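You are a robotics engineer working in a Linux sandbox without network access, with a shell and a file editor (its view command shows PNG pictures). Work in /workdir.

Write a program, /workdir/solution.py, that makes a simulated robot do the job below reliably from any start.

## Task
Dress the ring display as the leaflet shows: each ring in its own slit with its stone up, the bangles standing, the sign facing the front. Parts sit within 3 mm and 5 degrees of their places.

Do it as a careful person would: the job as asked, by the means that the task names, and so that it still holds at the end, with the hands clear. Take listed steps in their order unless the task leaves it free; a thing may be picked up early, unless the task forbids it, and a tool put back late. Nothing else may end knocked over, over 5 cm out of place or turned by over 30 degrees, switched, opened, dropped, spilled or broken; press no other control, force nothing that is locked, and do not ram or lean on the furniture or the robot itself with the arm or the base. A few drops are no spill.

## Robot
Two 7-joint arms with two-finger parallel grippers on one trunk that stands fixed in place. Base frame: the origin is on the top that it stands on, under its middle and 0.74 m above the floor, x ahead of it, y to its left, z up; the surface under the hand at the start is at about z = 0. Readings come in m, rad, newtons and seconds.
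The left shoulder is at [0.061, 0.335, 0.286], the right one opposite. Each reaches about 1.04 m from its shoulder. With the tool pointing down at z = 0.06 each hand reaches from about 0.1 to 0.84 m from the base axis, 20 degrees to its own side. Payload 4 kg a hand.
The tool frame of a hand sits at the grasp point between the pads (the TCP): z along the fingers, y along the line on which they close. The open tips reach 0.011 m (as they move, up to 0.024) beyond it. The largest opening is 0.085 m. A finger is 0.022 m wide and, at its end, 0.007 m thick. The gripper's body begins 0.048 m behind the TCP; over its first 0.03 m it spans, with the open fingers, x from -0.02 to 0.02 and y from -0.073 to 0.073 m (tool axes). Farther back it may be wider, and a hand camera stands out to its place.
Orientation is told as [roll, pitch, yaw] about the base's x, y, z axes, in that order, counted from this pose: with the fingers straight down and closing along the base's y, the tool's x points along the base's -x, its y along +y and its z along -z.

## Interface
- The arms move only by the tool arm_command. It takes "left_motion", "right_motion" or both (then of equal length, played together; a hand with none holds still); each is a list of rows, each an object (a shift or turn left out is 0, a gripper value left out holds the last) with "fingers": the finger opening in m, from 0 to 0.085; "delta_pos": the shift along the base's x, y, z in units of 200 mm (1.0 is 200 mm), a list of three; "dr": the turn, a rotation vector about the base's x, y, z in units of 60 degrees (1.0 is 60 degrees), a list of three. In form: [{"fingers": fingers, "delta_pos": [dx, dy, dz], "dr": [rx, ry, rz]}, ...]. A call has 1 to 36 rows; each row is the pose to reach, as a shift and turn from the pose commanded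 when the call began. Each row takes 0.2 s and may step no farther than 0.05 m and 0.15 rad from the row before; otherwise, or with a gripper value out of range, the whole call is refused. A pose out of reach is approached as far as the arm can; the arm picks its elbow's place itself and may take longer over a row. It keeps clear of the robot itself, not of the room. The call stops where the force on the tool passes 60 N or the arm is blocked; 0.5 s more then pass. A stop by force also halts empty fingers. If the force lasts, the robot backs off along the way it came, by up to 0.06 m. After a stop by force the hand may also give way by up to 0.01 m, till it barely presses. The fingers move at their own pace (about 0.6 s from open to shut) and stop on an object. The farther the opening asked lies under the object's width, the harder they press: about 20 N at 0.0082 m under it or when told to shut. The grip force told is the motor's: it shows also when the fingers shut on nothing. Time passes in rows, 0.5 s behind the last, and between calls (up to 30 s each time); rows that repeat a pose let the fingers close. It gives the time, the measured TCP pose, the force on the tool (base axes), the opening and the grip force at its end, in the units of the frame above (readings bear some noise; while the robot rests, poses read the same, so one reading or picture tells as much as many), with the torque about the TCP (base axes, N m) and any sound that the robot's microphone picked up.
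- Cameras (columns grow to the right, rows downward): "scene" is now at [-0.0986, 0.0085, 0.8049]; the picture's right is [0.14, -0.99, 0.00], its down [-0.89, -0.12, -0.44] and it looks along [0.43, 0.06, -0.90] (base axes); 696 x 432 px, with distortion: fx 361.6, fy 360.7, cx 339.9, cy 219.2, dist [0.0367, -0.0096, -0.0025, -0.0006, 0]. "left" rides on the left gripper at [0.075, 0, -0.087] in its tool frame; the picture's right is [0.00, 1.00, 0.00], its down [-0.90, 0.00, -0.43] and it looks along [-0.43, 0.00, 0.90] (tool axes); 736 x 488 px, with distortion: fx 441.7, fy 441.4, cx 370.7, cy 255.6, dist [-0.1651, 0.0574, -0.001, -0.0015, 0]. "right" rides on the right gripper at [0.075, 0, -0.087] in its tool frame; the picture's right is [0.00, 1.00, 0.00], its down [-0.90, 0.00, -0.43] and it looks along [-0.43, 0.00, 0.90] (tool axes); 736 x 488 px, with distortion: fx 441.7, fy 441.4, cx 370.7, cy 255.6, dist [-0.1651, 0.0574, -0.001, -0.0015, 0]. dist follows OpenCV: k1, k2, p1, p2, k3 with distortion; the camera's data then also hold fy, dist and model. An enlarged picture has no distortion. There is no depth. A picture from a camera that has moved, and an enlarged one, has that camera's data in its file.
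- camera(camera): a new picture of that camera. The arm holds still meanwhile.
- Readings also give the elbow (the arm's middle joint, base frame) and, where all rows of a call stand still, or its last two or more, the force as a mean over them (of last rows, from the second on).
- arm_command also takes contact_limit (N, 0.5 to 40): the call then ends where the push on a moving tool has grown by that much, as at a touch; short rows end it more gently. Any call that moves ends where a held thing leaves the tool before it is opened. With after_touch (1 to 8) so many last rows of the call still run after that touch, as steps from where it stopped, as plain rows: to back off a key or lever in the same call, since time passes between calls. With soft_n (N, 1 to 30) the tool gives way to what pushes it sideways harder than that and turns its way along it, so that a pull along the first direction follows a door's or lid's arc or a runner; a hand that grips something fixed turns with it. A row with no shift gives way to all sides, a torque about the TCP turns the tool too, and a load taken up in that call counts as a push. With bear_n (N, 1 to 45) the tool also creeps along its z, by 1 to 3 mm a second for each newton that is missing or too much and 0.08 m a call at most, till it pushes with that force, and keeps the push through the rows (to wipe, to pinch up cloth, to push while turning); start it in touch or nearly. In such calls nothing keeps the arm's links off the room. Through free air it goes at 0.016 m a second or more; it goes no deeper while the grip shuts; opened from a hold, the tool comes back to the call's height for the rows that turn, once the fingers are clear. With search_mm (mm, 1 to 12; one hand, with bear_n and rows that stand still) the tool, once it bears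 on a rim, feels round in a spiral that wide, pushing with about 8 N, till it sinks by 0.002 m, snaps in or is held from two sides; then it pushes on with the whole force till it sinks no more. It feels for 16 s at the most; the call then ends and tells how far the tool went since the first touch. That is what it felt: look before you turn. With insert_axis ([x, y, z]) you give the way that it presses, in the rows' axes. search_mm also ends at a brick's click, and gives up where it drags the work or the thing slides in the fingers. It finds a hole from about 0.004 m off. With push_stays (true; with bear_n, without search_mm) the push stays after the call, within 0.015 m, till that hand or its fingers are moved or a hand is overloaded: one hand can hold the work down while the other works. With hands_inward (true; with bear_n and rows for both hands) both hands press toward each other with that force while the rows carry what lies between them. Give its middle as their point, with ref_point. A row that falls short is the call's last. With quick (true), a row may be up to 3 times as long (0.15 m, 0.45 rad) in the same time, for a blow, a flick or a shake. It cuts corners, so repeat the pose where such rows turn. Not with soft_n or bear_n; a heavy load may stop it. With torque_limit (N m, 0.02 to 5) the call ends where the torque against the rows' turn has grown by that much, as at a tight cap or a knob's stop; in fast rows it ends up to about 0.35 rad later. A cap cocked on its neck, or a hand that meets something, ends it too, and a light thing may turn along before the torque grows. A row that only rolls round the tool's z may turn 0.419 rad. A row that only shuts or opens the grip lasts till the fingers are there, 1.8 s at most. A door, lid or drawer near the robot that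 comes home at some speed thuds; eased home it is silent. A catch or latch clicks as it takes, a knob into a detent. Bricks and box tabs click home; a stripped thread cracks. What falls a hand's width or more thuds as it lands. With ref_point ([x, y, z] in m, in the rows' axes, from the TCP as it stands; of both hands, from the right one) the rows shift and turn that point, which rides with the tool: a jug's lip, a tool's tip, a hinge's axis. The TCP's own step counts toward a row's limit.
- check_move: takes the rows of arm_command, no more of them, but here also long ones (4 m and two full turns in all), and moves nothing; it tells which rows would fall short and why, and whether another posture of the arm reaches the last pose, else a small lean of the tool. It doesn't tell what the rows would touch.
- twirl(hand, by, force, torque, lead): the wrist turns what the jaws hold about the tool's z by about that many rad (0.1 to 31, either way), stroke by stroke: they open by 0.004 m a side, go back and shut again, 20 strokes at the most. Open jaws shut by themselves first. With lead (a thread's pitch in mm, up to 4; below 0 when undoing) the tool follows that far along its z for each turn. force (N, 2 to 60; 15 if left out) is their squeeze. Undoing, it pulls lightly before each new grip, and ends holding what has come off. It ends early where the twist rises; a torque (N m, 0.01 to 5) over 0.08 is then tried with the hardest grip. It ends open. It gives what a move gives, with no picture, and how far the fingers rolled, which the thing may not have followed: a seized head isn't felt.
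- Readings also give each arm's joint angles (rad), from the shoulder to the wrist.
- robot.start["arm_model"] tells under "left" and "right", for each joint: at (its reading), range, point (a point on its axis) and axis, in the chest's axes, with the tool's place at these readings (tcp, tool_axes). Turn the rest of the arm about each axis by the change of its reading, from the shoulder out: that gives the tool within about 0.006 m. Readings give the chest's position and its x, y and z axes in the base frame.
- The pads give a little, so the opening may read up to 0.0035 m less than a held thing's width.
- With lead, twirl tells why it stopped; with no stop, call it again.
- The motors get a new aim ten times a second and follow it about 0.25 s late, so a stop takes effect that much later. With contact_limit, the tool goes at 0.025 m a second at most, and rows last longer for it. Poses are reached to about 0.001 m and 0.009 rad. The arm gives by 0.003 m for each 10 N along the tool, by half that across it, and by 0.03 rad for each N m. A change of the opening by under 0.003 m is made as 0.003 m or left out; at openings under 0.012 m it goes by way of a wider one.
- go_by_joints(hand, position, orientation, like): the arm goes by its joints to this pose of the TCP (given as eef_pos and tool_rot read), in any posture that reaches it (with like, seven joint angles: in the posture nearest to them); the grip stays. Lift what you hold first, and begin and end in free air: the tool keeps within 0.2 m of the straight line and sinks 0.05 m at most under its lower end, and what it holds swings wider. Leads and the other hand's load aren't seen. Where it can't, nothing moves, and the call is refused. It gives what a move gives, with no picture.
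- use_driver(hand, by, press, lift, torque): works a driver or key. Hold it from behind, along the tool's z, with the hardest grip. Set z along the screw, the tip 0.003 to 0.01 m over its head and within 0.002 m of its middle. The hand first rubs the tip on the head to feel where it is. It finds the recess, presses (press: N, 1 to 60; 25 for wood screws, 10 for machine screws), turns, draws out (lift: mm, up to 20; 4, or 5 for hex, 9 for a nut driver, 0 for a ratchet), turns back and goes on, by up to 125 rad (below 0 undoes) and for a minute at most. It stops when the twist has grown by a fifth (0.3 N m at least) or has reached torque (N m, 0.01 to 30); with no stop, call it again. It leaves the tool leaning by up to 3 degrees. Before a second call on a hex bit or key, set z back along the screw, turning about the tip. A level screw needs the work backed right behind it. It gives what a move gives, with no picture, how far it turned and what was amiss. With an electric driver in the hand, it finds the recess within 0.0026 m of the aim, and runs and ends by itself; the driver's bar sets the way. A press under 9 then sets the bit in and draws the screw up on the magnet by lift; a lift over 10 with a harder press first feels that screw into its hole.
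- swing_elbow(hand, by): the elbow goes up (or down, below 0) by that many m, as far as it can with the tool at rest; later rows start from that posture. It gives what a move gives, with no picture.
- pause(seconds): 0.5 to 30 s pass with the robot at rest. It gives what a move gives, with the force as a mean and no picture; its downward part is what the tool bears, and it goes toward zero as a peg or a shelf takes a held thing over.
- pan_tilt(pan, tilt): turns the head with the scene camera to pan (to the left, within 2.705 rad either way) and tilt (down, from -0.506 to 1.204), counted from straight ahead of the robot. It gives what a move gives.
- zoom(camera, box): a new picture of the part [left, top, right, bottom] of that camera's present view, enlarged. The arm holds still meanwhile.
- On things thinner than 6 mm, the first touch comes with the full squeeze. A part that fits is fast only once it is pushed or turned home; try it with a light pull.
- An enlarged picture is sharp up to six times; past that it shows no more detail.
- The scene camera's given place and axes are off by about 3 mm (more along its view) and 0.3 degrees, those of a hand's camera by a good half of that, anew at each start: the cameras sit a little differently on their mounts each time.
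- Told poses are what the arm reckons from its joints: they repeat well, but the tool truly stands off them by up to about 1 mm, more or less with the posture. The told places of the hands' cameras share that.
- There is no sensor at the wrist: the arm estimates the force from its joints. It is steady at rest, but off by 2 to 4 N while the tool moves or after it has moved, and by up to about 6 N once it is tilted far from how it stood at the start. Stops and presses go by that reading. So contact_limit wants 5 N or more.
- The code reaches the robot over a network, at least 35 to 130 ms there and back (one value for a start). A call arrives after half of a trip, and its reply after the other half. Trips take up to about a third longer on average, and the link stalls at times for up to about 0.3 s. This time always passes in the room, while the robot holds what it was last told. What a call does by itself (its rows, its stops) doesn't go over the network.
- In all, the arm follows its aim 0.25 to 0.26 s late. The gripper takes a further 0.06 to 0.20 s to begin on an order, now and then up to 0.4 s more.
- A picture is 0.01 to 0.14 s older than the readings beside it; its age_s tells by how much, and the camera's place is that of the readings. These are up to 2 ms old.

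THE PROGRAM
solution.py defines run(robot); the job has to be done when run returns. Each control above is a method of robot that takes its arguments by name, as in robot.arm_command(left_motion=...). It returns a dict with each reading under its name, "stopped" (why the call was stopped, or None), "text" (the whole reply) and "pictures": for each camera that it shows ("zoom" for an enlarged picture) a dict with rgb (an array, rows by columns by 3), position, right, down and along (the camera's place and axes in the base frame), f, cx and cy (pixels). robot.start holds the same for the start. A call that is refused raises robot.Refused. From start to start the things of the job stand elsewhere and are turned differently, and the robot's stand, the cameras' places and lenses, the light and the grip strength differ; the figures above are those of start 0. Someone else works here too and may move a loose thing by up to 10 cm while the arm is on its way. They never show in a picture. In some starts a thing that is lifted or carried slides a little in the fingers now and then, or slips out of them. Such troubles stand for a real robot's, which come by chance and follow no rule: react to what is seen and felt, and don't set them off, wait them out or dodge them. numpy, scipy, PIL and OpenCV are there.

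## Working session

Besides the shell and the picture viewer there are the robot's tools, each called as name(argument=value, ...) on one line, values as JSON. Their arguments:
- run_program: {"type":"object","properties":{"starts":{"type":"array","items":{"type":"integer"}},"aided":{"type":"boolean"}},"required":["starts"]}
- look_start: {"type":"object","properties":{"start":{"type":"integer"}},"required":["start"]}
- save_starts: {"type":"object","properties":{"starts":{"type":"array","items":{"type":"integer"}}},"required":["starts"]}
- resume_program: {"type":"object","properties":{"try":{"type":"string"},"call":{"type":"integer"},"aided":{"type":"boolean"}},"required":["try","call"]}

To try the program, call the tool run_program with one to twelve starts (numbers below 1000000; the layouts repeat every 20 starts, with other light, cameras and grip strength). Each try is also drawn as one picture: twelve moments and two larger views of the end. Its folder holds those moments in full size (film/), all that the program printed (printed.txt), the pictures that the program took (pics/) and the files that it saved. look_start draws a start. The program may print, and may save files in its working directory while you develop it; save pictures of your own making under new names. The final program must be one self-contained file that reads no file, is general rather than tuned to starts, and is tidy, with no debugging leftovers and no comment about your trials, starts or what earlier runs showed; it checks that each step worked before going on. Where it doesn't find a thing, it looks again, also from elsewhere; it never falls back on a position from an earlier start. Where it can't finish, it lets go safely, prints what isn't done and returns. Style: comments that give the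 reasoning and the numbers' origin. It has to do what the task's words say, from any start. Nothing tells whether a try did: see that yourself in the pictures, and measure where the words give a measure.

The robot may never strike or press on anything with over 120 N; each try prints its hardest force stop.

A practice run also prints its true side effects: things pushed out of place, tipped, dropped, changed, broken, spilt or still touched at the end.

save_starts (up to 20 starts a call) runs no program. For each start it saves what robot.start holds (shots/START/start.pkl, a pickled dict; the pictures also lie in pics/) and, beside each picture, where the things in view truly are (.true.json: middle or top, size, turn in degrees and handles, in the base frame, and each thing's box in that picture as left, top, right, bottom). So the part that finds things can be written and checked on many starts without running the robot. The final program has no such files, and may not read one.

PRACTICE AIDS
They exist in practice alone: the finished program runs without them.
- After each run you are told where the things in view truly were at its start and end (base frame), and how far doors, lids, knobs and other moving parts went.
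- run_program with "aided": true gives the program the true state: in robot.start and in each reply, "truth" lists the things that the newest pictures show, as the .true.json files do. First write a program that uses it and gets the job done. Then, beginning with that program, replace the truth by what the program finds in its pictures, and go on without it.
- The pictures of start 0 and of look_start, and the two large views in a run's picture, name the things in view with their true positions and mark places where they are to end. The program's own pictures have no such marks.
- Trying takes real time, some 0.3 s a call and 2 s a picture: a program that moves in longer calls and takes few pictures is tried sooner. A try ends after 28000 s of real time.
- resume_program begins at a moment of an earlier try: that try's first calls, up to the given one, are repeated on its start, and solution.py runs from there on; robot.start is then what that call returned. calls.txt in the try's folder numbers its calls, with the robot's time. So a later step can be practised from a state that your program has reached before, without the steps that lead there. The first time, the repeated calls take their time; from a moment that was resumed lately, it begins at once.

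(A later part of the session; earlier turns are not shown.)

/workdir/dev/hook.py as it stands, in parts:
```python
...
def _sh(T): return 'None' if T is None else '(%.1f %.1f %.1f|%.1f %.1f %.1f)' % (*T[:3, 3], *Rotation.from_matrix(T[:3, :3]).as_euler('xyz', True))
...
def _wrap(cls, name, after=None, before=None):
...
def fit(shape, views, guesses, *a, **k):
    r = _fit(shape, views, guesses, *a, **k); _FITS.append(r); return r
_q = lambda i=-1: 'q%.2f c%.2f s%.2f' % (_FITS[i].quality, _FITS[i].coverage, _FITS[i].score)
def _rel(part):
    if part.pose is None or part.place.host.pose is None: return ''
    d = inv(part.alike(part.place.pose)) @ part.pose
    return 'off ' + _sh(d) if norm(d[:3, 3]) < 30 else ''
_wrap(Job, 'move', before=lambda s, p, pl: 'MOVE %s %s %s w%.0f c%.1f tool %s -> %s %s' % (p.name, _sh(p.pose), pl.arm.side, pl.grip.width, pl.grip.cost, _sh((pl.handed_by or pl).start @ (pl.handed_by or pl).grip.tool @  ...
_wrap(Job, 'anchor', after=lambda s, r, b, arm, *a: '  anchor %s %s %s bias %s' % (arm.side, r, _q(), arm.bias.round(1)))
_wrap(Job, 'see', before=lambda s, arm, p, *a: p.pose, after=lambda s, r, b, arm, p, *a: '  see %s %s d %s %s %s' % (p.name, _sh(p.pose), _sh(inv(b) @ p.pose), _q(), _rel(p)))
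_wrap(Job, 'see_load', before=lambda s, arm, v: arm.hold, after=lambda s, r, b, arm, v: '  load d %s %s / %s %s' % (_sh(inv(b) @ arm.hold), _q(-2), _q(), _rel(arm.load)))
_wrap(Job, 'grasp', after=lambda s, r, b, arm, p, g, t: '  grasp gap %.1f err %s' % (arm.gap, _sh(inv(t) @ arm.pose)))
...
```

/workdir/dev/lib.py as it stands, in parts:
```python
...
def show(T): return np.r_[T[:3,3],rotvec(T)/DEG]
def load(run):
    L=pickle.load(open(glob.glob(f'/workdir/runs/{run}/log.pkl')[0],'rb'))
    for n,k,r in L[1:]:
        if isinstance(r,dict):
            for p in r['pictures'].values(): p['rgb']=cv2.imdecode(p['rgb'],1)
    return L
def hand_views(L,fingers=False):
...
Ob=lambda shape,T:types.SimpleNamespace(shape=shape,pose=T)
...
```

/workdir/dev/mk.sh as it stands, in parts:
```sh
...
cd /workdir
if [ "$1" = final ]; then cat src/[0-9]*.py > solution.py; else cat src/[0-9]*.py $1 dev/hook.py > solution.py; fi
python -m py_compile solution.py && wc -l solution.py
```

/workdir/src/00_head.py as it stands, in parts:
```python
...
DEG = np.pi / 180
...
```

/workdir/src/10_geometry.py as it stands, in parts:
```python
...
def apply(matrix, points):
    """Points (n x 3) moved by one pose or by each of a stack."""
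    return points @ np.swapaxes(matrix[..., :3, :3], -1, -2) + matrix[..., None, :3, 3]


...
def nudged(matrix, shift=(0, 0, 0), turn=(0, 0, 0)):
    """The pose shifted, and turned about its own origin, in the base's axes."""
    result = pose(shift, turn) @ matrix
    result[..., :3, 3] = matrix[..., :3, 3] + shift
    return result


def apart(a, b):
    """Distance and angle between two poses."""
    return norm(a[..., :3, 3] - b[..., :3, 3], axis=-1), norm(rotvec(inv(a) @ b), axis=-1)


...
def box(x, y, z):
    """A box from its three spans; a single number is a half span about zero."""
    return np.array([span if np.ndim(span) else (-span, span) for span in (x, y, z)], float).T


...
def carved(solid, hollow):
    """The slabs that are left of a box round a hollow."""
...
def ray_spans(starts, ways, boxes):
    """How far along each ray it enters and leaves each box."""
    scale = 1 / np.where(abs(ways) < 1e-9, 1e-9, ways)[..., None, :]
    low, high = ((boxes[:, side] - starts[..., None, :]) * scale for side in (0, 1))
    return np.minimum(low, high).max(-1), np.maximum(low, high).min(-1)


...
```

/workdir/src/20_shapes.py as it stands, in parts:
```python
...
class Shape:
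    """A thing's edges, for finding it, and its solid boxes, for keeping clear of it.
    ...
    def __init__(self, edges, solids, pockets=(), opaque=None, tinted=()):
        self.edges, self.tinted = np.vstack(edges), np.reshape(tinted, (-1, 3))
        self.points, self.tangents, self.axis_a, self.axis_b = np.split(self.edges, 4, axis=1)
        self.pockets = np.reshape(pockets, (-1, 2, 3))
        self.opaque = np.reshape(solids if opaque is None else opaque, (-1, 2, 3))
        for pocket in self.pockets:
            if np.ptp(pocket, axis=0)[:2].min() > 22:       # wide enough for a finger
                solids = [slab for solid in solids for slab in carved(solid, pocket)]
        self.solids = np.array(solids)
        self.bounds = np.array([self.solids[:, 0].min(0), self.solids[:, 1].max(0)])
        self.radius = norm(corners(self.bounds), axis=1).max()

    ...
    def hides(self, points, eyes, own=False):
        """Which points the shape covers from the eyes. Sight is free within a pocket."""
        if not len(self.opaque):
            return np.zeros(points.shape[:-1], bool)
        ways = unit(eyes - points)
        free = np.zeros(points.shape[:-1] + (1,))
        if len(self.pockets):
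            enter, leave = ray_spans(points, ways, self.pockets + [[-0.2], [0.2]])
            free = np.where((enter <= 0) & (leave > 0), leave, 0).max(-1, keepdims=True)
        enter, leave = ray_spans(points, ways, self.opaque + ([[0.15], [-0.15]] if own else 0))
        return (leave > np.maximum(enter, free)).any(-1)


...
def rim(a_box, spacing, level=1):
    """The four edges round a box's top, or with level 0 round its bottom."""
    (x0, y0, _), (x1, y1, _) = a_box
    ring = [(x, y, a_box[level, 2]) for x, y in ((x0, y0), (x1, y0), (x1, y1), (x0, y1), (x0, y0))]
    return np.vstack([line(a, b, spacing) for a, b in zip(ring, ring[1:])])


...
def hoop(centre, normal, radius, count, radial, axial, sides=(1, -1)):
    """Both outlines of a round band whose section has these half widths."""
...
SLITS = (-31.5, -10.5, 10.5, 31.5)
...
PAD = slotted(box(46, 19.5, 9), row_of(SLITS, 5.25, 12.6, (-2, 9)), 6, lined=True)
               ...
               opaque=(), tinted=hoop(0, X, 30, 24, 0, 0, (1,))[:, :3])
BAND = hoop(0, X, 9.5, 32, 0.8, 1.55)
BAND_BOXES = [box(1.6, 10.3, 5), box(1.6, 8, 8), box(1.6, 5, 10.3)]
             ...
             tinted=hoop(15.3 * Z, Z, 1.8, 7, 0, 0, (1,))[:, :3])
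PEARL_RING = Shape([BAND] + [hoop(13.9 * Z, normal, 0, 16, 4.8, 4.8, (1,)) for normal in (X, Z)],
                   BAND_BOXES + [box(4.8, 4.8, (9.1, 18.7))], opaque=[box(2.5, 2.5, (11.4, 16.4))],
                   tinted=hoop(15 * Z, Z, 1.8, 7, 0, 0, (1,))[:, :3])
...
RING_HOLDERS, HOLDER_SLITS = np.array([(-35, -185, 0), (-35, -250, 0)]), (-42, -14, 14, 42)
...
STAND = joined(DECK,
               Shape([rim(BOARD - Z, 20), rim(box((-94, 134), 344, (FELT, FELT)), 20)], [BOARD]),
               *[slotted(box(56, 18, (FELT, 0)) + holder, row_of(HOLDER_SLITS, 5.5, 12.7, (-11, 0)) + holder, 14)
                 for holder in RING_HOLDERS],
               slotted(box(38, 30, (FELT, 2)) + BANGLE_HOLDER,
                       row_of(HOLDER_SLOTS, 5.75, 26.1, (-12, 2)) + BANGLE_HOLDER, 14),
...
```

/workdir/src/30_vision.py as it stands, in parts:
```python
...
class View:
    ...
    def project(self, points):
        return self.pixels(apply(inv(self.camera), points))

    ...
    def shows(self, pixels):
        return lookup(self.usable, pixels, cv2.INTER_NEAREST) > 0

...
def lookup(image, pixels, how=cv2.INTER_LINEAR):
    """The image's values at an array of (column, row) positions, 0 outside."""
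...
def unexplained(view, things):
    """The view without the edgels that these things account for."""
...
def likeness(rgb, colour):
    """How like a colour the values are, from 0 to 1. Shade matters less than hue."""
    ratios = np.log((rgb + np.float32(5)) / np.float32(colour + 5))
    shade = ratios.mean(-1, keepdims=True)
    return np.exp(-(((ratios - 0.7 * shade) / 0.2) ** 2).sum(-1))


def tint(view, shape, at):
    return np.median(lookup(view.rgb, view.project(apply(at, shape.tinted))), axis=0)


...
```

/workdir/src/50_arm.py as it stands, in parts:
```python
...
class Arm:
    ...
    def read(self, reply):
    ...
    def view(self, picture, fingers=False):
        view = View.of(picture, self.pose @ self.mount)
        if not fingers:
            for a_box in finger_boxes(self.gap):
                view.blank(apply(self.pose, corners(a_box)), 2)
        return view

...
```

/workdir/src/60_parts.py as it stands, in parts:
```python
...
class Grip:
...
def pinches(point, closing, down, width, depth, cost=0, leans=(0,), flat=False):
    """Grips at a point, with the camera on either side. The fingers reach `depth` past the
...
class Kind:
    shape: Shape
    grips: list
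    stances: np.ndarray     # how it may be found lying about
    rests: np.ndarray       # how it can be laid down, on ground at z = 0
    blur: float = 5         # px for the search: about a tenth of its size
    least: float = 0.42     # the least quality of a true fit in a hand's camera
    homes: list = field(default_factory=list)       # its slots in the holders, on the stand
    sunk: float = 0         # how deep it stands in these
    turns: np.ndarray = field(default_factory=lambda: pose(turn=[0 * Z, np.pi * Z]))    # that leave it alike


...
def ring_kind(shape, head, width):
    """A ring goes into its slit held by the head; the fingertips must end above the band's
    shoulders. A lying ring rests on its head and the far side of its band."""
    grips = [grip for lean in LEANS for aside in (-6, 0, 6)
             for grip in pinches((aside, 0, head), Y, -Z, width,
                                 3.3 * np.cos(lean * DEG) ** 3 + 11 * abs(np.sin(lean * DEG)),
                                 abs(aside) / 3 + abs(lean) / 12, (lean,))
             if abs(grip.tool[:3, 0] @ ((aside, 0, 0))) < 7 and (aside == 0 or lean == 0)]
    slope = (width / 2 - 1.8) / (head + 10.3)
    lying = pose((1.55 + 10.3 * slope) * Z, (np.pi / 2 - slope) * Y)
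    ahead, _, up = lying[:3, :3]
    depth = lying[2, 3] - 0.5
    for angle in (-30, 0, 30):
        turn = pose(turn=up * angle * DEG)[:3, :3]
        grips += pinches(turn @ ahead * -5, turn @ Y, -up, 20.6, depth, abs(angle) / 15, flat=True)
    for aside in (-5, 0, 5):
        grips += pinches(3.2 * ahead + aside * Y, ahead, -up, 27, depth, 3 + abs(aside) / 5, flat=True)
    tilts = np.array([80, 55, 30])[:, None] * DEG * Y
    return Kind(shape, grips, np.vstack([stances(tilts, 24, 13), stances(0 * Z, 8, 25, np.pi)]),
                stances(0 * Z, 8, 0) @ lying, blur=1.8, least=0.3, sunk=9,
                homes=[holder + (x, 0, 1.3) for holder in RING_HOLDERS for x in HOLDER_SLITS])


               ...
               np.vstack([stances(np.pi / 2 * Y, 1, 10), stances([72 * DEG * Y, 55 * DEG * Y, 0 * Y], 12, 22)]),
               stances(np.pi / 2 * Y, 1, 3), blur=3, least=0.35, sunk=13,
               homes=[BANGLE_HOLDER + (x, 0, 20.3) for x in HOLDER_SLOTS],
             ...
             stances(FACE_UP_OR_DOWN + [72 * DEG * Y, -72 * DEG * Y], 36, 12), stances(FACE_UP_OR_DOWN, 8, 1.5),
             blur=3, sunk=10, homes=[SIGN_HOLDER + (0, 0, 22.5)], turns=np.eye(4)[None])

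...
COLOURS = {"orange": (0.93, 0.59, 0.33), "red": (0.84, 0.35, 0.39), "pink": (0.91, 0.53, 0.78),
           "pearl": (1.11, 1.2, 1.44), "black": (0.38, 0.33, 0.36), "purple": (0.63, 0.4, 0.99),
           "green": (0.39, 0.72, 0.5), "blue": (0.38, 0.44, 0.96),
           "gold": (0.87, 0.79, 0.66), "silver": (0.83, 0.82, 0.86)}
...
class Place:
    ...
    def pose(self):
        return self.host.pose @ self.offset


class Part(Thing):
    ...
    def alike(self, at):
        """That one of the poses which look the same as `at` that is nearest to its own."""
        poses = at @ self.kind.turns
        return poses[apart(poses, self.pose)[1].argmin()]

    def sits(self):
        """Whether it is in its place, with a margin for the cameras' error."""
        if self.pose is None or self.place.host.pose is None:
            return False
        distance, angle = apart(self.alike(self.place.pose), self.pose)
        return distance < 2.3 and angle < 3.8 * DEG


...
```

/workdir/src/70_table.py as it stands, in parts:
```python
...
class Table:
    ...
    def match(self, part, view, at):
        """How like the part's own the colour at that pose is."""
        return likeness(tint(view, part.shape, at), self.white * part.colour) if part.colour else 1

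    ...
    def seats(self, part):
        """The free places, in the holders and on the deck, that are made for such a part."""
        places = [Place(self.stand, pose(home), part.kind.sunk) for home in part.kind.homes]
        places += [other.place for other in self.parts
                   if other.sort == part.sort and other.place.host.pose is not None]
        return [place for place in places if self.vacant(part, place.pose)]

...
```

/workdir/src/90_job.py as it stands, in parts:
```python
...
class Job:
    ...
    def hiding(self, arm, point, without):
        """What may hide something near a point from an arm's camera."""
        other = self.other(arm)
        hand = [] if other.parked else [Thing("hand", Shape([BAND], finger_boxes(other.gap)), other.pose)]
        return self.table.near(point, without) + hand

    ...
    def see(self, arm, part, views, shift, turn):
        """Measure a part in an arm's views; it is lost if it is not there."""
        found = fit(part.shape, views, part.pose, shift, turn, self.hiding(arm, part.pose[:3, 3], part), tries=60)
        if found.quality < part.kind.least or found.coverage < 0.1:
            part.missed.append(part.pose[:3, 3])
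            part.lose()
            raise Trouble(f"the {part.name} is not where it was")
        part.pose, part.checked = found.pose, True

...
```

View /workdir/v/a.png

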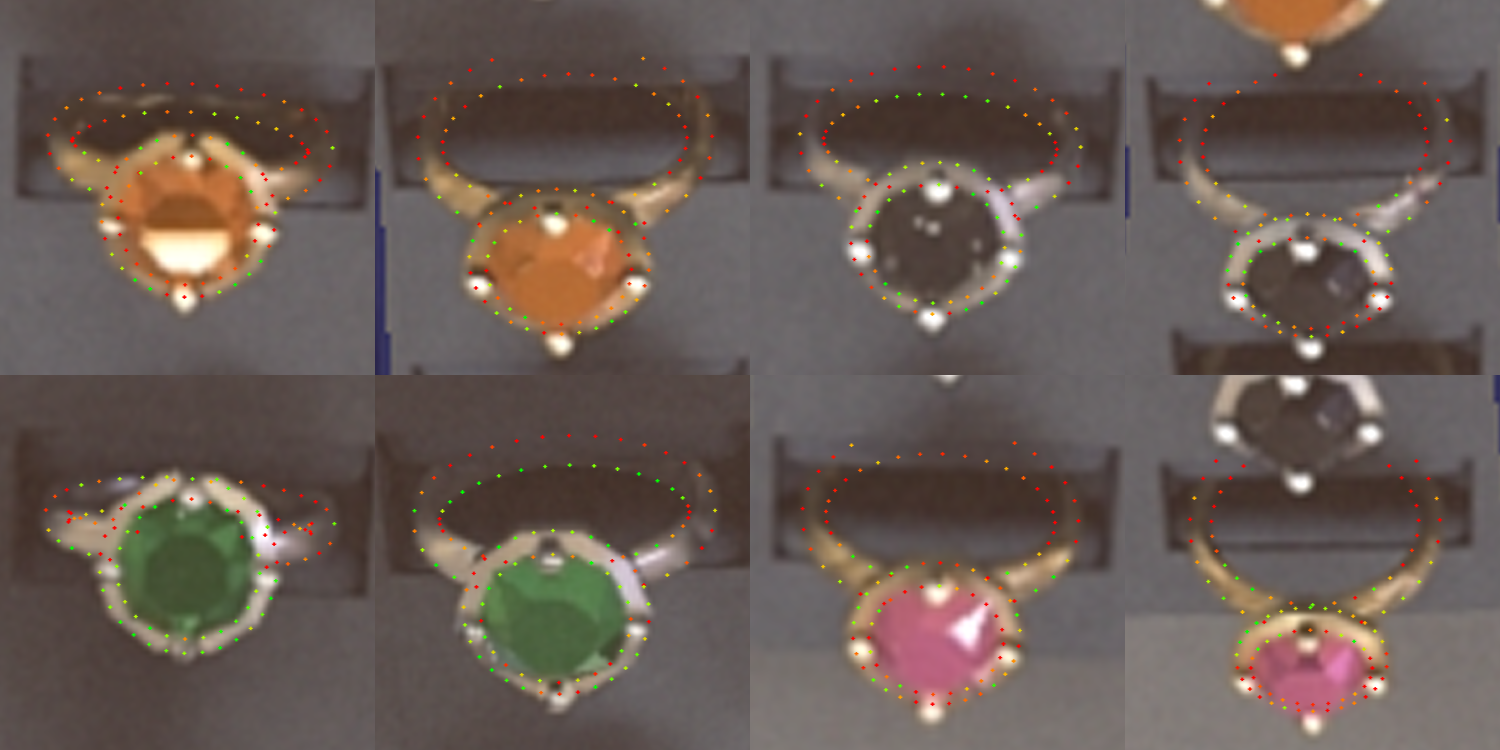

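```bash
cd /workdir && python - <<'E'
s=open('src/20_shapes.py').read()
s=s.replace('''        for pocket in self.pockets:
            if np.ptp(pocket, axis=0)[:2].min() > 22:       # wide enough for a finger
                solids = [slab for solid in solids for slab in carved(solid, pocket)]
''','''        # A recess takes a finger, and light. A slot is too narrow for either.
        self.recesses = self.pockets[np.ptp(self.pockets, axis=1)[:, :2].min(1) > 22]
        for recess in self.recesses:
            solids = [slab for solid in solids for slab in carved(solid, recess)]
''')
s=s.replace('''        """Which points the shape covers from the eyes. Sight is free within a pocket."""''','''        """Which points the shape covers from the eyes. What stands in a slot is lost in its shadow."""''')
s=s.replace('''        if len(self.pockets):
            enter, leave = ray_spans(points, ways, self.pockets + [[-0.2], [0.2]])
''','''        hollows = self.pockets if own else self.recesses
        if len(hollows):
            enter, leave = ray_spans(points, ways, hollows + [[-0.2], [0.2]])
''')
a=s.index('BAND = hoop'); b=s.index('PEARL_RING =')
s=s[:a]+'''BAND = hoop(0, X, 9.4, 32, 0.85, 1.3)
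BAND_BOXES = [box(1.6, 10.3, 5), box(1.6, 8, 8), box(1.6, 5, 10.3)]
RING = Shape([BAND, hoop(13.2 * Z, Z, 5, 30, 0.8, 0.9, (-1,)), hoop(13.9 * Z, Z, 4.65, 22, 0, 0, (1,))],
             BAND_BOXES + [box(5.7, 5.7, (11, 16.6))],
             opaque=[box(3.7, 1.5, (11.5, 13.6)), box(1.5, 3.7, (11.5, 13.6)), box(2.8, 2.8, (11.5, 13.6))],
             tinted=np.vstack([hoop(15.6 * Z, Z, 1.6, 5, 0, 0, (1,)), hoop(14.9 * Z, Z, 3.1, 8, 0, 0, (1,))])[:, :3])
'''+s[b:]
s=s.replace("holder + (x, 0, 1.3)","holder + (x, 0, 1.5)")
open('src/20_shapes.py','w').write(s)
s=open('src/60_parts.py').read()
s=s.replace("holder + (x, 0, 1.3)","holder + (x, 0, 1.5)")
open('src/60_parts.py','w').write(s)
E
cd dev; cat > t23.py <<'E'
from lib import *
L=load('012_start0'); V={v.i:v for v in hand_views(L)}
Ts,cams=pickle.load(open('ring012.pkl','rb')); S=Ob(STAND,pose((268,0,24.1)))
for i,c in cams: V[i].camera=c
U={i:unexplained(V[i],[S]) for i,c in cams}
rng=np.random.default_rng(1)
Ts.append(S.pose@pose(RING_HOLDERS[1]+(-14,0,1.5)))
for n,T in enumerate(Ts):
  sh=RING if n<6 else PEARL_RING
  for W in (V,U):
    for ids in ((122,),(125,),(122,125)):
        vs=[W[i] for i in ids]
        a=fit(sh,vs,T,.3,1*DEG,[S],8); b=fit(sh,vs,nudged(T,rng.normal(size=3),rng.normal(size=3)*.05),3,7*DEG,[S],60)
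        print('U' if W is U else 'V',len(ids),'%.2f %.2f | %.2f %.2f'%(a.quality,a.score,b.quality,b.score),show(inv(T)@b.pose).round(1))
  print()
E
python t23.py
```

```text
V 1 0.34 0.02 | 0.34 0.02 [ 0.1 -0.5 -0.6 -1.5  0.3  2.6]
V 1 0.36 0.04 | 0.38 0.05 [ 0.9 -0.5  0.9 -2.3  0.9  2.8]
V 2 0.35 0.06 | 0.35 0.07 [ 0.1 -0.5 -0.2 -2.3  0.8  2.5]
U 1 0.34 0.02 | 0.35 0.03 [ 0.8 -0.4  1.  -1.7 -0.7  2.3]
U 1 0.33 0.02 | 0.35 0.02 [ 1.2 -0.5  0.9 -2.1 -0.4  3.1]
U 2 0.33 0.04 | 0.34 0.05 [ 0.3 -0.2 -0.3 -1.4 -0.9  2. ]

V 1 0.47 0.11 | 0.48 0.12 [ 0.1  0.2 -0.6  0.3 -0.8 -1.8]
V 1 0.37 0.05 | 0.39 0.06 [ 0.1  0.3 -0.7  0.5 -3.5 -4.1]
V 2 0.41 0.15 | 0.43 0.19 [ 1.1 -0.1  0.6 -0.6 -2.2 -0.3]
U 1 0.46 0.11 | 0.47 0.12 [ 0.5 -0.  -0.2 -0.5 -1.1 -1. ]
U 1 0.36 0.04 | 0.39 0.06 [ 0.1  0.5 -0.6  0.6 -3.2 -5. ]
U 2 0.40 0.14 | 0.42 0.17 [ 1.1 -0.1  0.6 -0.6 -2.1 -0.3]

V 1 0.54 0.16 | 0.55 0.16 [ 0.7  0.1  1.8  0.2 -0.2  0.2]
V 1 0.50 0.14 | 0.52 0.15 [ 0.8 -0.1  0.8 -1.  -0.9  0.2]
V 2 0.52 0.30 | 0.52 0.30 [ 0.4 -0.1  0.3 -1.  -0.4  0.8]
U 1 0.54 0.16 | 0.55 0.16 [ 0.7  0.1  1.8  0.1 -0.1  0.1]
U 1 0.50 0.14 | 0.50 0.14 [ 0.5 -0.1  0.4 -1.  -0.5  0.3]
U 2 0.52 0.30 | 0.52 0.30 [ 0.4 -0.1  0.3 -0.9 -0.4  0.7]

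V 1 0.33 0.02 | 0.35 0.03 [ 2.  -0.4  1.2 -2.2 -5.5  1.2]
V 1 0.38 0.05 | 0.38 0.06 [ 0.7  0.2  0.2 -0.  -3.1 -2.3]
V 2 0.35 0.07 | 0.37 0.08 [ 0.9  0.1  0.3 -0.1 -3.6 -2.7]
U 1 0.28 -0.02 | 0.30 -0.00 [ 1.1 -0.3 -0.1 -1.9 -7.1  1.2]
U 1 0.31 0.01 | 0.31 0.01 [ 0.9  0.   0.3 -0.3 -2.8 -2. ]
U 2 0.30 -0.01 | 0.30 0.00 [ 0.8  0.2  0.1  0.1 -3.4 -2.7]

V 1 0.43 0.08 | 0.47 0.10 [ 1.1  1.1  0.1  4.4 -2.8 -0.2]
V 1 0.45 0.10 | 0.45 0.10 [ 3.1  1.   2.4 -0.9 -4.8  3.2]
V 2 0.43 0.17 | 0.45 0.19 [ 0.6  0.4  0.   2.2 -1.9 -1.3]
U 1 0.39 0.05 | 0.41 0.07 [ 0.6  1.9  0.3  6.9 -0.5 -5.2]
U 1 0.39 0.06 | 0.40 0.07 [ 0.7  0.3  0.2  0.5 -1.9 -1.3]
U 2 0.38 0.11 | 0.40 0.13 [ 1.   0.7  0.4  2.1 -2.2 -1.9]

V 1 0.52 0.13 | 0.52 0.13 [ 1.2  1.2  0.5  4.6 -3.3 -0.3]
V 1 0.42 0.08 | 0.43 0.08 [ 0.7  0.8  0.5  2.8 -0.6 -3. ]
V 2 0.47 0.21 | 0.46 0.21 [ 0.8  0.2  0.2  0.9 -1.8  0.1]
U 1 0.48 0.11 | 0.48 0.11 [ 1.7  1.7  0.8  5.9 -4.8  0.1]
U 1 0.41 0.07 | 0.44 0.09 [ 0.7  0.9  0.6  2.9 -0.2 -4.2]
U 2 0.44 0.18 | 0.46 0.20 [ 0.2  0.7  0.1  3.2  0.5 -4.4]

V 1 0.53 0.14 | 0.55 0.15 [ 0.9 -0.8  0.3 -5.4 -1.6  5.5]
V 1 0.49 0.10 | 0.48 0.11 [ 0.  -0.2  0.1 -3.   2.8 -0.5]
V 2 0.51 0.25 | 0.50 0.25 [-0.2 -0.2 -0.6 -1.6  0.5 -0.4]
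U 1 0.50 0.13 | 0.50 0.13 [-0.2 -0.1 -0.7 -0.6  0.1 -1.5]
U 1 0.46 0.09 | 0.47 0.10 [ 0.8  0.4  0.5 -1.5  1.5 -0.2]
U 2 0.48 0.22 | 0.48 0.22 [-0.1 -0.2 -0.4 -1.9  0.8 -0.4]
```

```bash
cd /workdir/dev; cat > t24.py <<'E'
from lib import *
L=load('012_start0'); V={v.i:v for v in hand_views(L)}
Ts,cams=pickle.load(open('ring012.pkl','rb')); S=Ob(STAND,pose((268,0,24.1)))
for i,c in cams: V[i].camera=c
def white(view):
    pixels = view.project(apply(S.pose, rim(box(69, 116, 0), 5)[:, :3])); return np.median(lookup(view.rgb, pixels[view.shows(pixels)]), axis=0)
for i in (21,37,43,117,122,125): print(i,white(V[i]))
W=white(V[117])
Ts+=[S.pose@pose(RING_HOLDERS[1]+(x,0,1.5)) for x in (-14,-42)]
names='orange black green pink purple red pearl blue'.split()
for n,T in zip(names,Ts):
    for i in (122,125):
        v=V[i]; sh=PEARL_RING if n=='pearl' else RING; c=tint(v,sh,T)
        print(n,c/W,' '.join('%s %.2f'%(k,likeness(c,W*COLOURS[k])) for k in names if likeness(c,W*COLOURS[k])>.05))
# empty slots
for v,T in [(V[109],S.pose@pose((-14+x,16,18.))) for x in SLITS]+[(V[122],S.pose@pose(RING_HOLDERS[0]+(70,0,1.5)))]:
    H=Ob(PAD,fit(PAD,[v],S.pose@pose((-14,16,8.)),2,2*DEG).pose)
    for sh in (RING,PEARL_RING):
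        a=fit(sh,[v],T,.3,1*DEG,[S,H],8); b=fit(sh,[v],T,3,7*DEG,[S,H],60); print('%.2f %.2f'%(a.quality,b.quality),end=' ')
    c=tint(v,RING,T); print(c/W,' '.join('%s %.2f'%(k,likeness(c,W*COLOURS[k])) for k in names if likeness(c,W*COLOURS[k])>.05))
E
python t24.py
```

```text
21 [209. 184. 150.]
37 [153.  134.  114.5]
43 [174.  147.  120.5]
117 [203.5 184.  158. ]
122 [223. 204. 171.]
125 [224. 204. 171.]
orange [0.97 0.64 0.4 ] orange 0.74
orange [0.89 0.59 0.34] orange 0.93
black [0.4  0.36 0.38] black 0.96
black [0.41 0.38 0.39] black 0.92
green [0.38 0.52 0.41] black 0.06 green 0.30
green [0.38 0.56 0.42] green 0.49
pink [0.9  0.55 0.79] pink 0.97
pink [0.9  0.54 0.78] pink 0.98
purple [1.14 0.96 1.54] pearl 0.32
purple [0.62 0.4  0.99] purple 1.00
red [0.8  0.36 0.41] red 0.87
red [1.23 0.77 0.85] pink 0.24
pearl [1.19 1.3  1.51] pearl 0.96
pearl [1.18 1.27 1.47] pearl 0.96
blue [0.41 0.48 0.97] blue 0.91
blue [0.37 0.32 0.34] black 0.97
0.11 0.33 0.24 0.26 [0.86 0.88 0.92] pearl 0.30
0.12 0.24 0.22 0.27 [0.85 0.86 0.91] pearl 0.28
0.07 0.21 0.14 0.45 [0.7  0.68 0.7 ] black 0.06
0.09 0.21 0.14 0.47 [0.57 0.53 0.54] black 0.31
0.01 0.13 0.04 0.22 [0.43 0.43 0.5 ] black 0.46
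```

```bash
cd /workdir && python - <<'E'
import re
def sub(f,a,b):
    s=open(f).read(); assert a in s,(f,a); open(f,'w').write(s.replace(a,b))
sub('src/20_shapes.py','hoop(15.6 * Z, Z, 1.6, 5, 0, 0, (1,)), hoop(14.9 * Z, Z, 3.1, 8, 0, 0, (1,))','hoop(15.8 * Z, Z, 1.4, 5, 0, 0, (1,)), hoop(14.8 * Z, Z, 3.3, 10, 0, 0, (1,))')
sub('src/30_vision.py','''def tint(view, shape, at):
    return np.median(lookup(view.rgb, view.project(apply(at, shape.tinted))), axis=0)
''','''def match(view, shape, at, colour):
    """How well a shape at that pose has that colour. A glint may cover half of its tinted points."""
    pixels = view.project(apply(at, shape.tinted))
    values = np.sort(likeness(lookup(view.rgb, pixels), colour) * view.shows(pixels))
    return values[len(values) // 3:].mean()
''')
sub('src/70_table.py','likeness(tint(view, part.shape, at), self.white * part.colour) if','match(view, part.shape, at, self.white * part.colour) if')
s=open('src/60_parts.py').read()
a=s.index("    grips = [grip for lean in LEANS for aside"); b=s.index("    slope = (width")
s=s[:a]+'''    grips = [Grip(grip.tool @ pose(aside * X), width, abs(aside) / 3 + abs(lean) / 12)
             for lean in LEANS for aside in (-7, 0, 7)
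             for grip in pinches((head - 3.3) * Z, Y, -Z, width, 11 * abs(np.sin(lean * DEG)), leans=[lean])]
'''+s[b:]
s=s.replace('''    blur: float = 5  ''','''    play: tuple = (0.8, 0.8, 0.15, 0.15, 0.15, 1)     # mm and degrees by which it varies in its seat
    blur: float = 5  ''')
s=s.replace("blur=1.8, least=0.3, sunk=9,","play=(0.3, 0.3, 0.25, 2, 2, 1.5), blur=1.8, least=0.26, sunk=9,")
s=s.replace("blur=3, least=0.35, sunk=13,","play=(0.4, 0.4, 0.3, 1, 2, 1.5), blur=3, least=0.35, sunk=13,")
s=s.replace("blur=3, sunk=10,","play=(0.4, 0.6, 0.2, 0.2, 3, 0.5), blur=3, sunk=10,")
s=s.replace("angle < 3.8 * DEG","angle < 4.3 * DEG")
open('src/60_parts.py','w').write(s)
sub('src/90_job.py','''        found = fit(part.shape, views, part.pose, shift, turn, self.hiding(arm, part.pose[:3, 3], part), tries=60)
''','''        others = self.hiding(arm, part.pose[:3, 3], part)
        found = fit(part.shape, views, part.pose, shift, turn, others, tries=60)
        # A seat fixes what is in it better than a picture can tell, unless the picture speaks against that.
        for seat in self.table.seats(part):
            if apart(seat.pose, part.pose)[0] < 6:
                seated = fit(part.shape, views, part.alike(seat.pose), part.kind.play[:3],
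                             np.array(part.kind.play[3:]) * DEG, others, 12, seat.pose[:3, :3])
                if seated.score > found.score - 0.04 * len(views):
                    found = seated
''')
sub('dev/hook.py',"_wrap(Job, 'move'","""def _tr(p):
    tr = next((r['truth'] for n, k, r in _REC.log[::-1] if n == 'camera' and 'truth' in r), None)
    if not tr or p.pose is None: return ''
    tr = tr['things'] if isinstance(tr, dict) else tr
    key = {'frame': 'frame', 'pad': 'ring pad', 'block': 'block', 'sign': 'sign'}.get(p.name, p.name.split()[0] + ' ')
    c = apply(p.pose, p.shape.bounds.mean(0)[None])[0] - _J[0].arms[0].bias * 0
    b = min([x for x in tr if key in x['name']] or [None], key=lambda x: x and norm(np.array(x['centre']) * 1000 - c))
    return 'T %s tilt %s' % ((np.array(b['centre']) * 1000).round().astype(int), b['tilt']) if b else 'T unseen'
_J = []
_wrap(Job, 'run', before=lambda s: _J.append(s))
_wrap(Job, 'move'""")
sub('dev/hook.py',"""'  see %s %s d %s %s %s' % (p.name, _sh(p.pose), _sh(inv(b) @ p.pose), _q(), _rel(p)))""","""'  see %s %s %s%s %s %s' % (p.name, _sh(p.pose), _q(), '' if _FITS[-1].pose is p.pose else ' FREE', _rel(p), _tr(p)) + (' / ' + _q(-2) if len(_FITS[-2].pose) and norm((_FITS[-2].pose - p.pose)[:3, 3]) < 8 else ''))""")
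sub('dev/hook.py',"""_q(-2), _q(), _rel(arm.load)))""","""_q(-2), _q(), _rel(arm.load)) + _tr(arm.load))""")
E
cd dev; python t15.py; ./mk.sh
```

```text
24 [ 271.44 -101.4    24.1    -0.     -0.      0.03] [200. 175. 138.] t 23.6
    frame [ 3 -1 -2] tilt 0/0 ev 0.36/0.20; frame [ 3 -2 -2] tilt 1/0 ev 0.36/0.06; pad [ 3 -1  0] tilt 1/0 ev 0.40/0.05; pad [ 3 -1 -1] tilt 1/0 ev 0.33/0.05; orange ring [ 4 -1  0] tilt 1/1 ev 0.43/-1.00; red ring [ 3 -1 -1] tilt 2/1 ev 0.40/-1.00; pink ring [ 4 -2  0] tilt 85/80 ev 0.34/0.12; pearl ring [ 4 -1  0] tilt 1/1 ev 0.39/-1.00; black ring [ 4 -1  0] tilt 1/1 ev 0.42/-1.00; purple ring [ 4 -1  0] tilt 1/1 ev 0.39/-1.00; green ring [ 3 -1  0] tilt 1/1 ev 0.42/-1.00; blue ring [ 4 -1 -1] tilt 2/1 ev 0.47/-1.00; block [ 4 -2 -1] tilt 0/0 ev 0.39/0.05; gold bangle [ 4 -1 -1] tilt 0/0 ev 0.49/-1.00; silver bangle [ 3 -1 -1] tilt 1/0 ev 0.51/-1.00; sign [ 3 -1  0] tilt 4/3 ev 0.27/-0.21
25 [268.59   1.34  24.1    0.     0.     0.05] [184. 157. 121.] t 20.5
    frame [ 1  1 -2] tilt 0/0 ev 0.24/0.09; frame [-1  0  2] tilt 9/9 ev 0.26/0.09; pad [0 1 0] tilt 2/0 ev 0.42/0.17; pad [ 0  1 -1] tilt 1/0 ev 0.36/0.18; orange ring [1 1 0] tilt 0/1 ev 0.34/-1.00; red ring [ 1  2 -1] tilt 2/1 ev 0.33/-1.00; pink ring [1 1 0] tilt 1/1 ev 0.31/-1.00; pearl ring [1 2 0] tilt 1/1 ev 0.38/-1.00; black ring [1 2 0] tilt 1/1 ev 0.40/-1.00; purple ring [1 1 0] tilt 1/1 ev 0.34/-1.00; green ring [1 2 0] tilt 1/1 ev 0.40/-1.00; blue ring [ 1  1 -1] tilt 84/80 ev 0.33/0.11; block [ 1  1 -2] tilt 0/0 ev 0.41/-0.01; gold bangle [ 1  2 -1] tilt 0/0 ev 0.53/-1.00; silver bangle [ 1  2 -1] tilt 0/0 ev 0.49/-1.00; sign [0 1 0] tilt 4/3 ev 0.23/-0.19
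29 [221.11 -95.95  24.1    0.     0.     0.13] [217. 196. 160.] t 17.8
    frame [ 3  4 -2] tilt 1/0 ev 0.35/0.10; frame [ 2  4 -2] tilt 0/0 ev 0.34/0.10; pad [ 2  4 -1] tilt 7/7 ev 0.36/0.21; pad [2 4 0] tilt 2/0 ev 0.33/0.03; orange ring [0 0 0] tilt 1/-1 ev 0.38/-1.00; red ring [ 3  5 -1] tilt 2/1 ev 0.39/-1.00; pink ring [4 4 0] tilt 1/1 ev 0.33/-1.00; pearl ring [4 4 0] tilt 1/1 ev 0.39/-1.00; black ring [4 4 0] tilt 1/1 ev 0.45/-1.00; purple ring [4 4 0] tilt 1/1 ev 0.40/-1.00; green ring [0 0 0] tilt 1/-1 ev 0.41/-1.00; blue ring [4 4 0] tilt 1/1 ev 0.38/-1.00; block [ 4  4 -2] tilt 0/0 ev 0.35/0.02; gold bangle [ 4  4 -1] tilt 0/0 ev 0.51/-1.00; silver bangle [ 4  4 -1] tilt 0/0 ev 0.51/-1.00; sign [2 4 0] tilt 4/3 ev 0.28/-0.21
31 [265.95  54.27  24.1   -0.     0.    -0.12] [210. 190. 156.] t 17.3
    frame [-2  4  0] tilt 3/0 ev 0.39/0.04; frame [-2  4 -1] tilt 8/7 ev 0.28/0.07; pad [-1  4 -2] tilt 13/13 ev 0.31/0.01; pad [-2  4 -1] tilt 8/8 ev 0.31/0.03; orange ring [-2  5  0] tilt 1/1 ev 0.40/-1.00; red ring [-3  5  0] tilt 1/1 ev 0.37/-1.00; pink ring [-2  5  0] tilt 1/1 ev 0.32/-1.00; pearl ring [-3  5  0] tilt 1/1 ev 0.37/-1.00; black ring [-3  5 -1] tilt 1/1 ev 0.38/-1.00; purple ring [-2  5  0] tilt 2/1 ev 0.41/-1.00; green ring [-2  5  0] tilt 1/1 ev 0.41/-1.00; blue ring [-3  5  0] tilt 1/1 ev 0.41/-1.00; block [-3  4 -1] tilt 10/11 ev 0.34/0.08; gold bangle [-3  5 -1] tilt 0/0 ev 0.44/-1.00; silver bangle [-2  5 -1] tilt 0/0 ev 0.46/-1.00; sign [-3  4  0] tilt 4/3 ev 0.26/-0.19
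34 [269.5   -0.25  24.1    0.     0.    -0.18] [217. 189. 162.] t 19.8
    frame [ 2 -1 -1] tilt 1/0 ev 0.40/0.16; frame [1 0 0] tilt 9/9 ev 0.37/0.16; pad [ 2 -1 -1] tilt 1/0 ev 0.35/0.20; pad [ 3 -1 -1] tilt 8/9 ev 0.32/0.00; orange ring [1 0 0] tilt 1/1 ev 0.39/-1.00; red ring [ 0  0 -1] tilt 1/1 ev 0.31/-1.00; pink ring [1 0 0] tilt 1/1 ev 0.32/-1.00; pearl ring [1 0 0] tilt 1/1 ev 0.39/-1.00; black ring [1 1 0] tilt 1/1 ev 0.38/-1.00; purple ring [1 0 0] tilt 2/1 ev 0.35/-1.00; green ring [1 0 0] tilt 37/32 ev 0.32/0.10; blue ring [1 0 0] tilt 1/1 ev 0.39/-1.00; block [ 1 -1 -2] tilt 0/0 ev 0.28/0.10; gold bangle [ 1  0 -1] tilt 0/0 ev 0.48/-1.00; silver bangle [ 1  0 -1] tilt 0/0 ev 0.47/-1.00; sign [ 1 -1  0] tilt 4/4 ev 0.21/-0.19
38 [269.59   1.49  24.1    0.    -0.    -0.03] [228. 199. 154.] t 17.1
    frame [ 1  1 -1] tilt 1/0 ev 0.35/0.11; frame [ 2  1 -1] tilt 0/0 ev 0.34/0.11; pad [ 2  2 -1] tilt 0/0 ev 0.43/0.21; pad [ 2  2 -1] tilt 14/15 ev 0.39/0.19; orange ring [1 2 0] tilt 0/1 ev 0.39/-1.00; red ring [ 1  2 -1] tilt 1/1 ev 0.37/-1.00; pink ring [2 2 0] tilt 1/1 ev 0.32/-1.00; pearl ring [1 2 0] tilt 1/1 ev 0.39/-1.00; black ring [ 1  2 -1] tilt 1/1 ev 0.39/-1.00; purple ring [1 2 0] tilt 2/1 ev 0.36/-1.00; green ring [1 2 0] tilt 1/1 ev 0.40/-1.00; blue ring [1 2 0] tilt 2/1 ev 0.43/-1.00; block [ 2  1 -2] tilt 0/0 ev 0.43/0.02; gold bangle [ 1  2 -1] tilt 1/0 ev 0.49/-1.00; silver bangle [ 2  2 -1] tilt 0/0 ev 0.50/-1.00; sign [1 1 0] tilt 4/3 ev 0.26/-0.19
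1680 solution.py
```

run_program(starts=[0], aided=true)

```text
start 0: the program ran to its end; ended at 358 s after 286 calls; force stops 0; side effects: none; picture: runs/013_start0/film.png
truly, at the start (base frame, m): empty ring frame middle [0.266, 0.194, 0.019], turned -92.0 degrees; slotted ring pad middle [0.413, 0.147, 0.017], turned -36.0 degrees; empty ring frame middle [0.19, 0.286, 0.019], turned -49.0 degrees; slotted ring pad middle [0.378, 0.318, 0.018], turned -4.0 degrees; white pearl cocktail ring middle [0.219, -0.25, 0.03], turned -90.0 degrees; pink cocktail ring middle [0.191, -0.185, 0.029], turned -90.0 degrees; red cocktail ring middle [0.275, -0.25, 0.029], turned -90.0 degrees; orange cocktail ring middle [0.247, -0.185, 0.029], turned -90.0 degrees; blue cocktail ring middle [0.191, -0.25, 0.029], turned -90.0 degrees; green cocktail ring middle [0.275, -0.185, 0.029], turned -90.0 degrees; purple cocktail ring middle [0.247, -0.25, 0.029], turned -90.0 degrees; black cocktail ring middle [0.219, -0.185, 0.029], turned -90.0 degrees; slotted bangle block middle [0.39, -0.321, 0.022], turned -134.0 degrees; round gold display bangle middle [0.369, -0.205, 0.045], turned -90.0 degrees; round silver display bangle middle [0.331, -0.205, 0.045], turned -90.0 degrees; new season sign middle [0.385, 0.04, 0.047], turned -90.0 degrees
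truly, at the end (base frame, m): empty ring frame middle [0.254, 0.016, 0.03], turned -90.0 degrees; slotted ring pad middle [0.254, 0.016, 0.033], turned -90.0 degrees; empty ring frame middle [0.254, 0.083, 0.03], turned -90.0 degrees; slotted ring pad middle [0.254, 0.084, 0.033], turned -90.0 degrees; white pearl cocktail ring middle [0.219, -0.25, 0.03], turned -90.0 degrees; pink cocktail ring middle [0.191, -0.185, 0.029], turned -90.0 degrees; red cocktail ring middle [0.275, -0.25, 0.029], turned -90.0 degrees; blue cocktail ring middle [0.191, -0.25, 0.029], turned -90.0 degrees; green cocktail ring middle [0.275, -0.185, 0.029], turned -90.0 degrees; purple cocktail ring middle [0.247, -0.25, 0.029], turned -90.0 degrees; black cocktail ring middle [0.219, -0.185, 0.029], turned -90.0 degrees; slotted bangle block middle [0.39, -0.321, 0.022], turned -134.0 degrees; round gold display bangle middle [0.369, -0.205, 0.045], turned -90.0 degrees; round silver display bangle middle [0.331, -0.205, 0.045], turned -90.0 degrees; new season sign middle [0.385, 0.04, 0.047], turned -90.0 degrees; pink polishing cloth middle [0.341, -0.484, 0.039], its own corners [[0.388, -0.407, 0.016], [0.348, -0.47, 0.005], [0.377, -0.586, 0.063], [0.296, -0.441, 0.041]], 23% lying open
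the pad slipped out of the fingers
the pad slipped out of the fingers
no room for the fingers at the orange ring
the orange ring is not where it was
the orange ring is not where it was
the orange ring is not where it was
the fingers did not shut on the orange ring as they should
the orange ring is not where it was
no grip on the orange ring
no grip on the orange ring
no grip on the orange ring
no grip on the orange ring
no grip on the orange ring
no grip on the orange ring
no grip on the orange ring
no grip on the orange ring
no grip on the orange ring
no grip on the orange ring
Not done: orange ring, red ring, pink ring, pearl ring, black ring, purple ring, green ring, blue ring, block, gold bangle, silver bangle, sign
```

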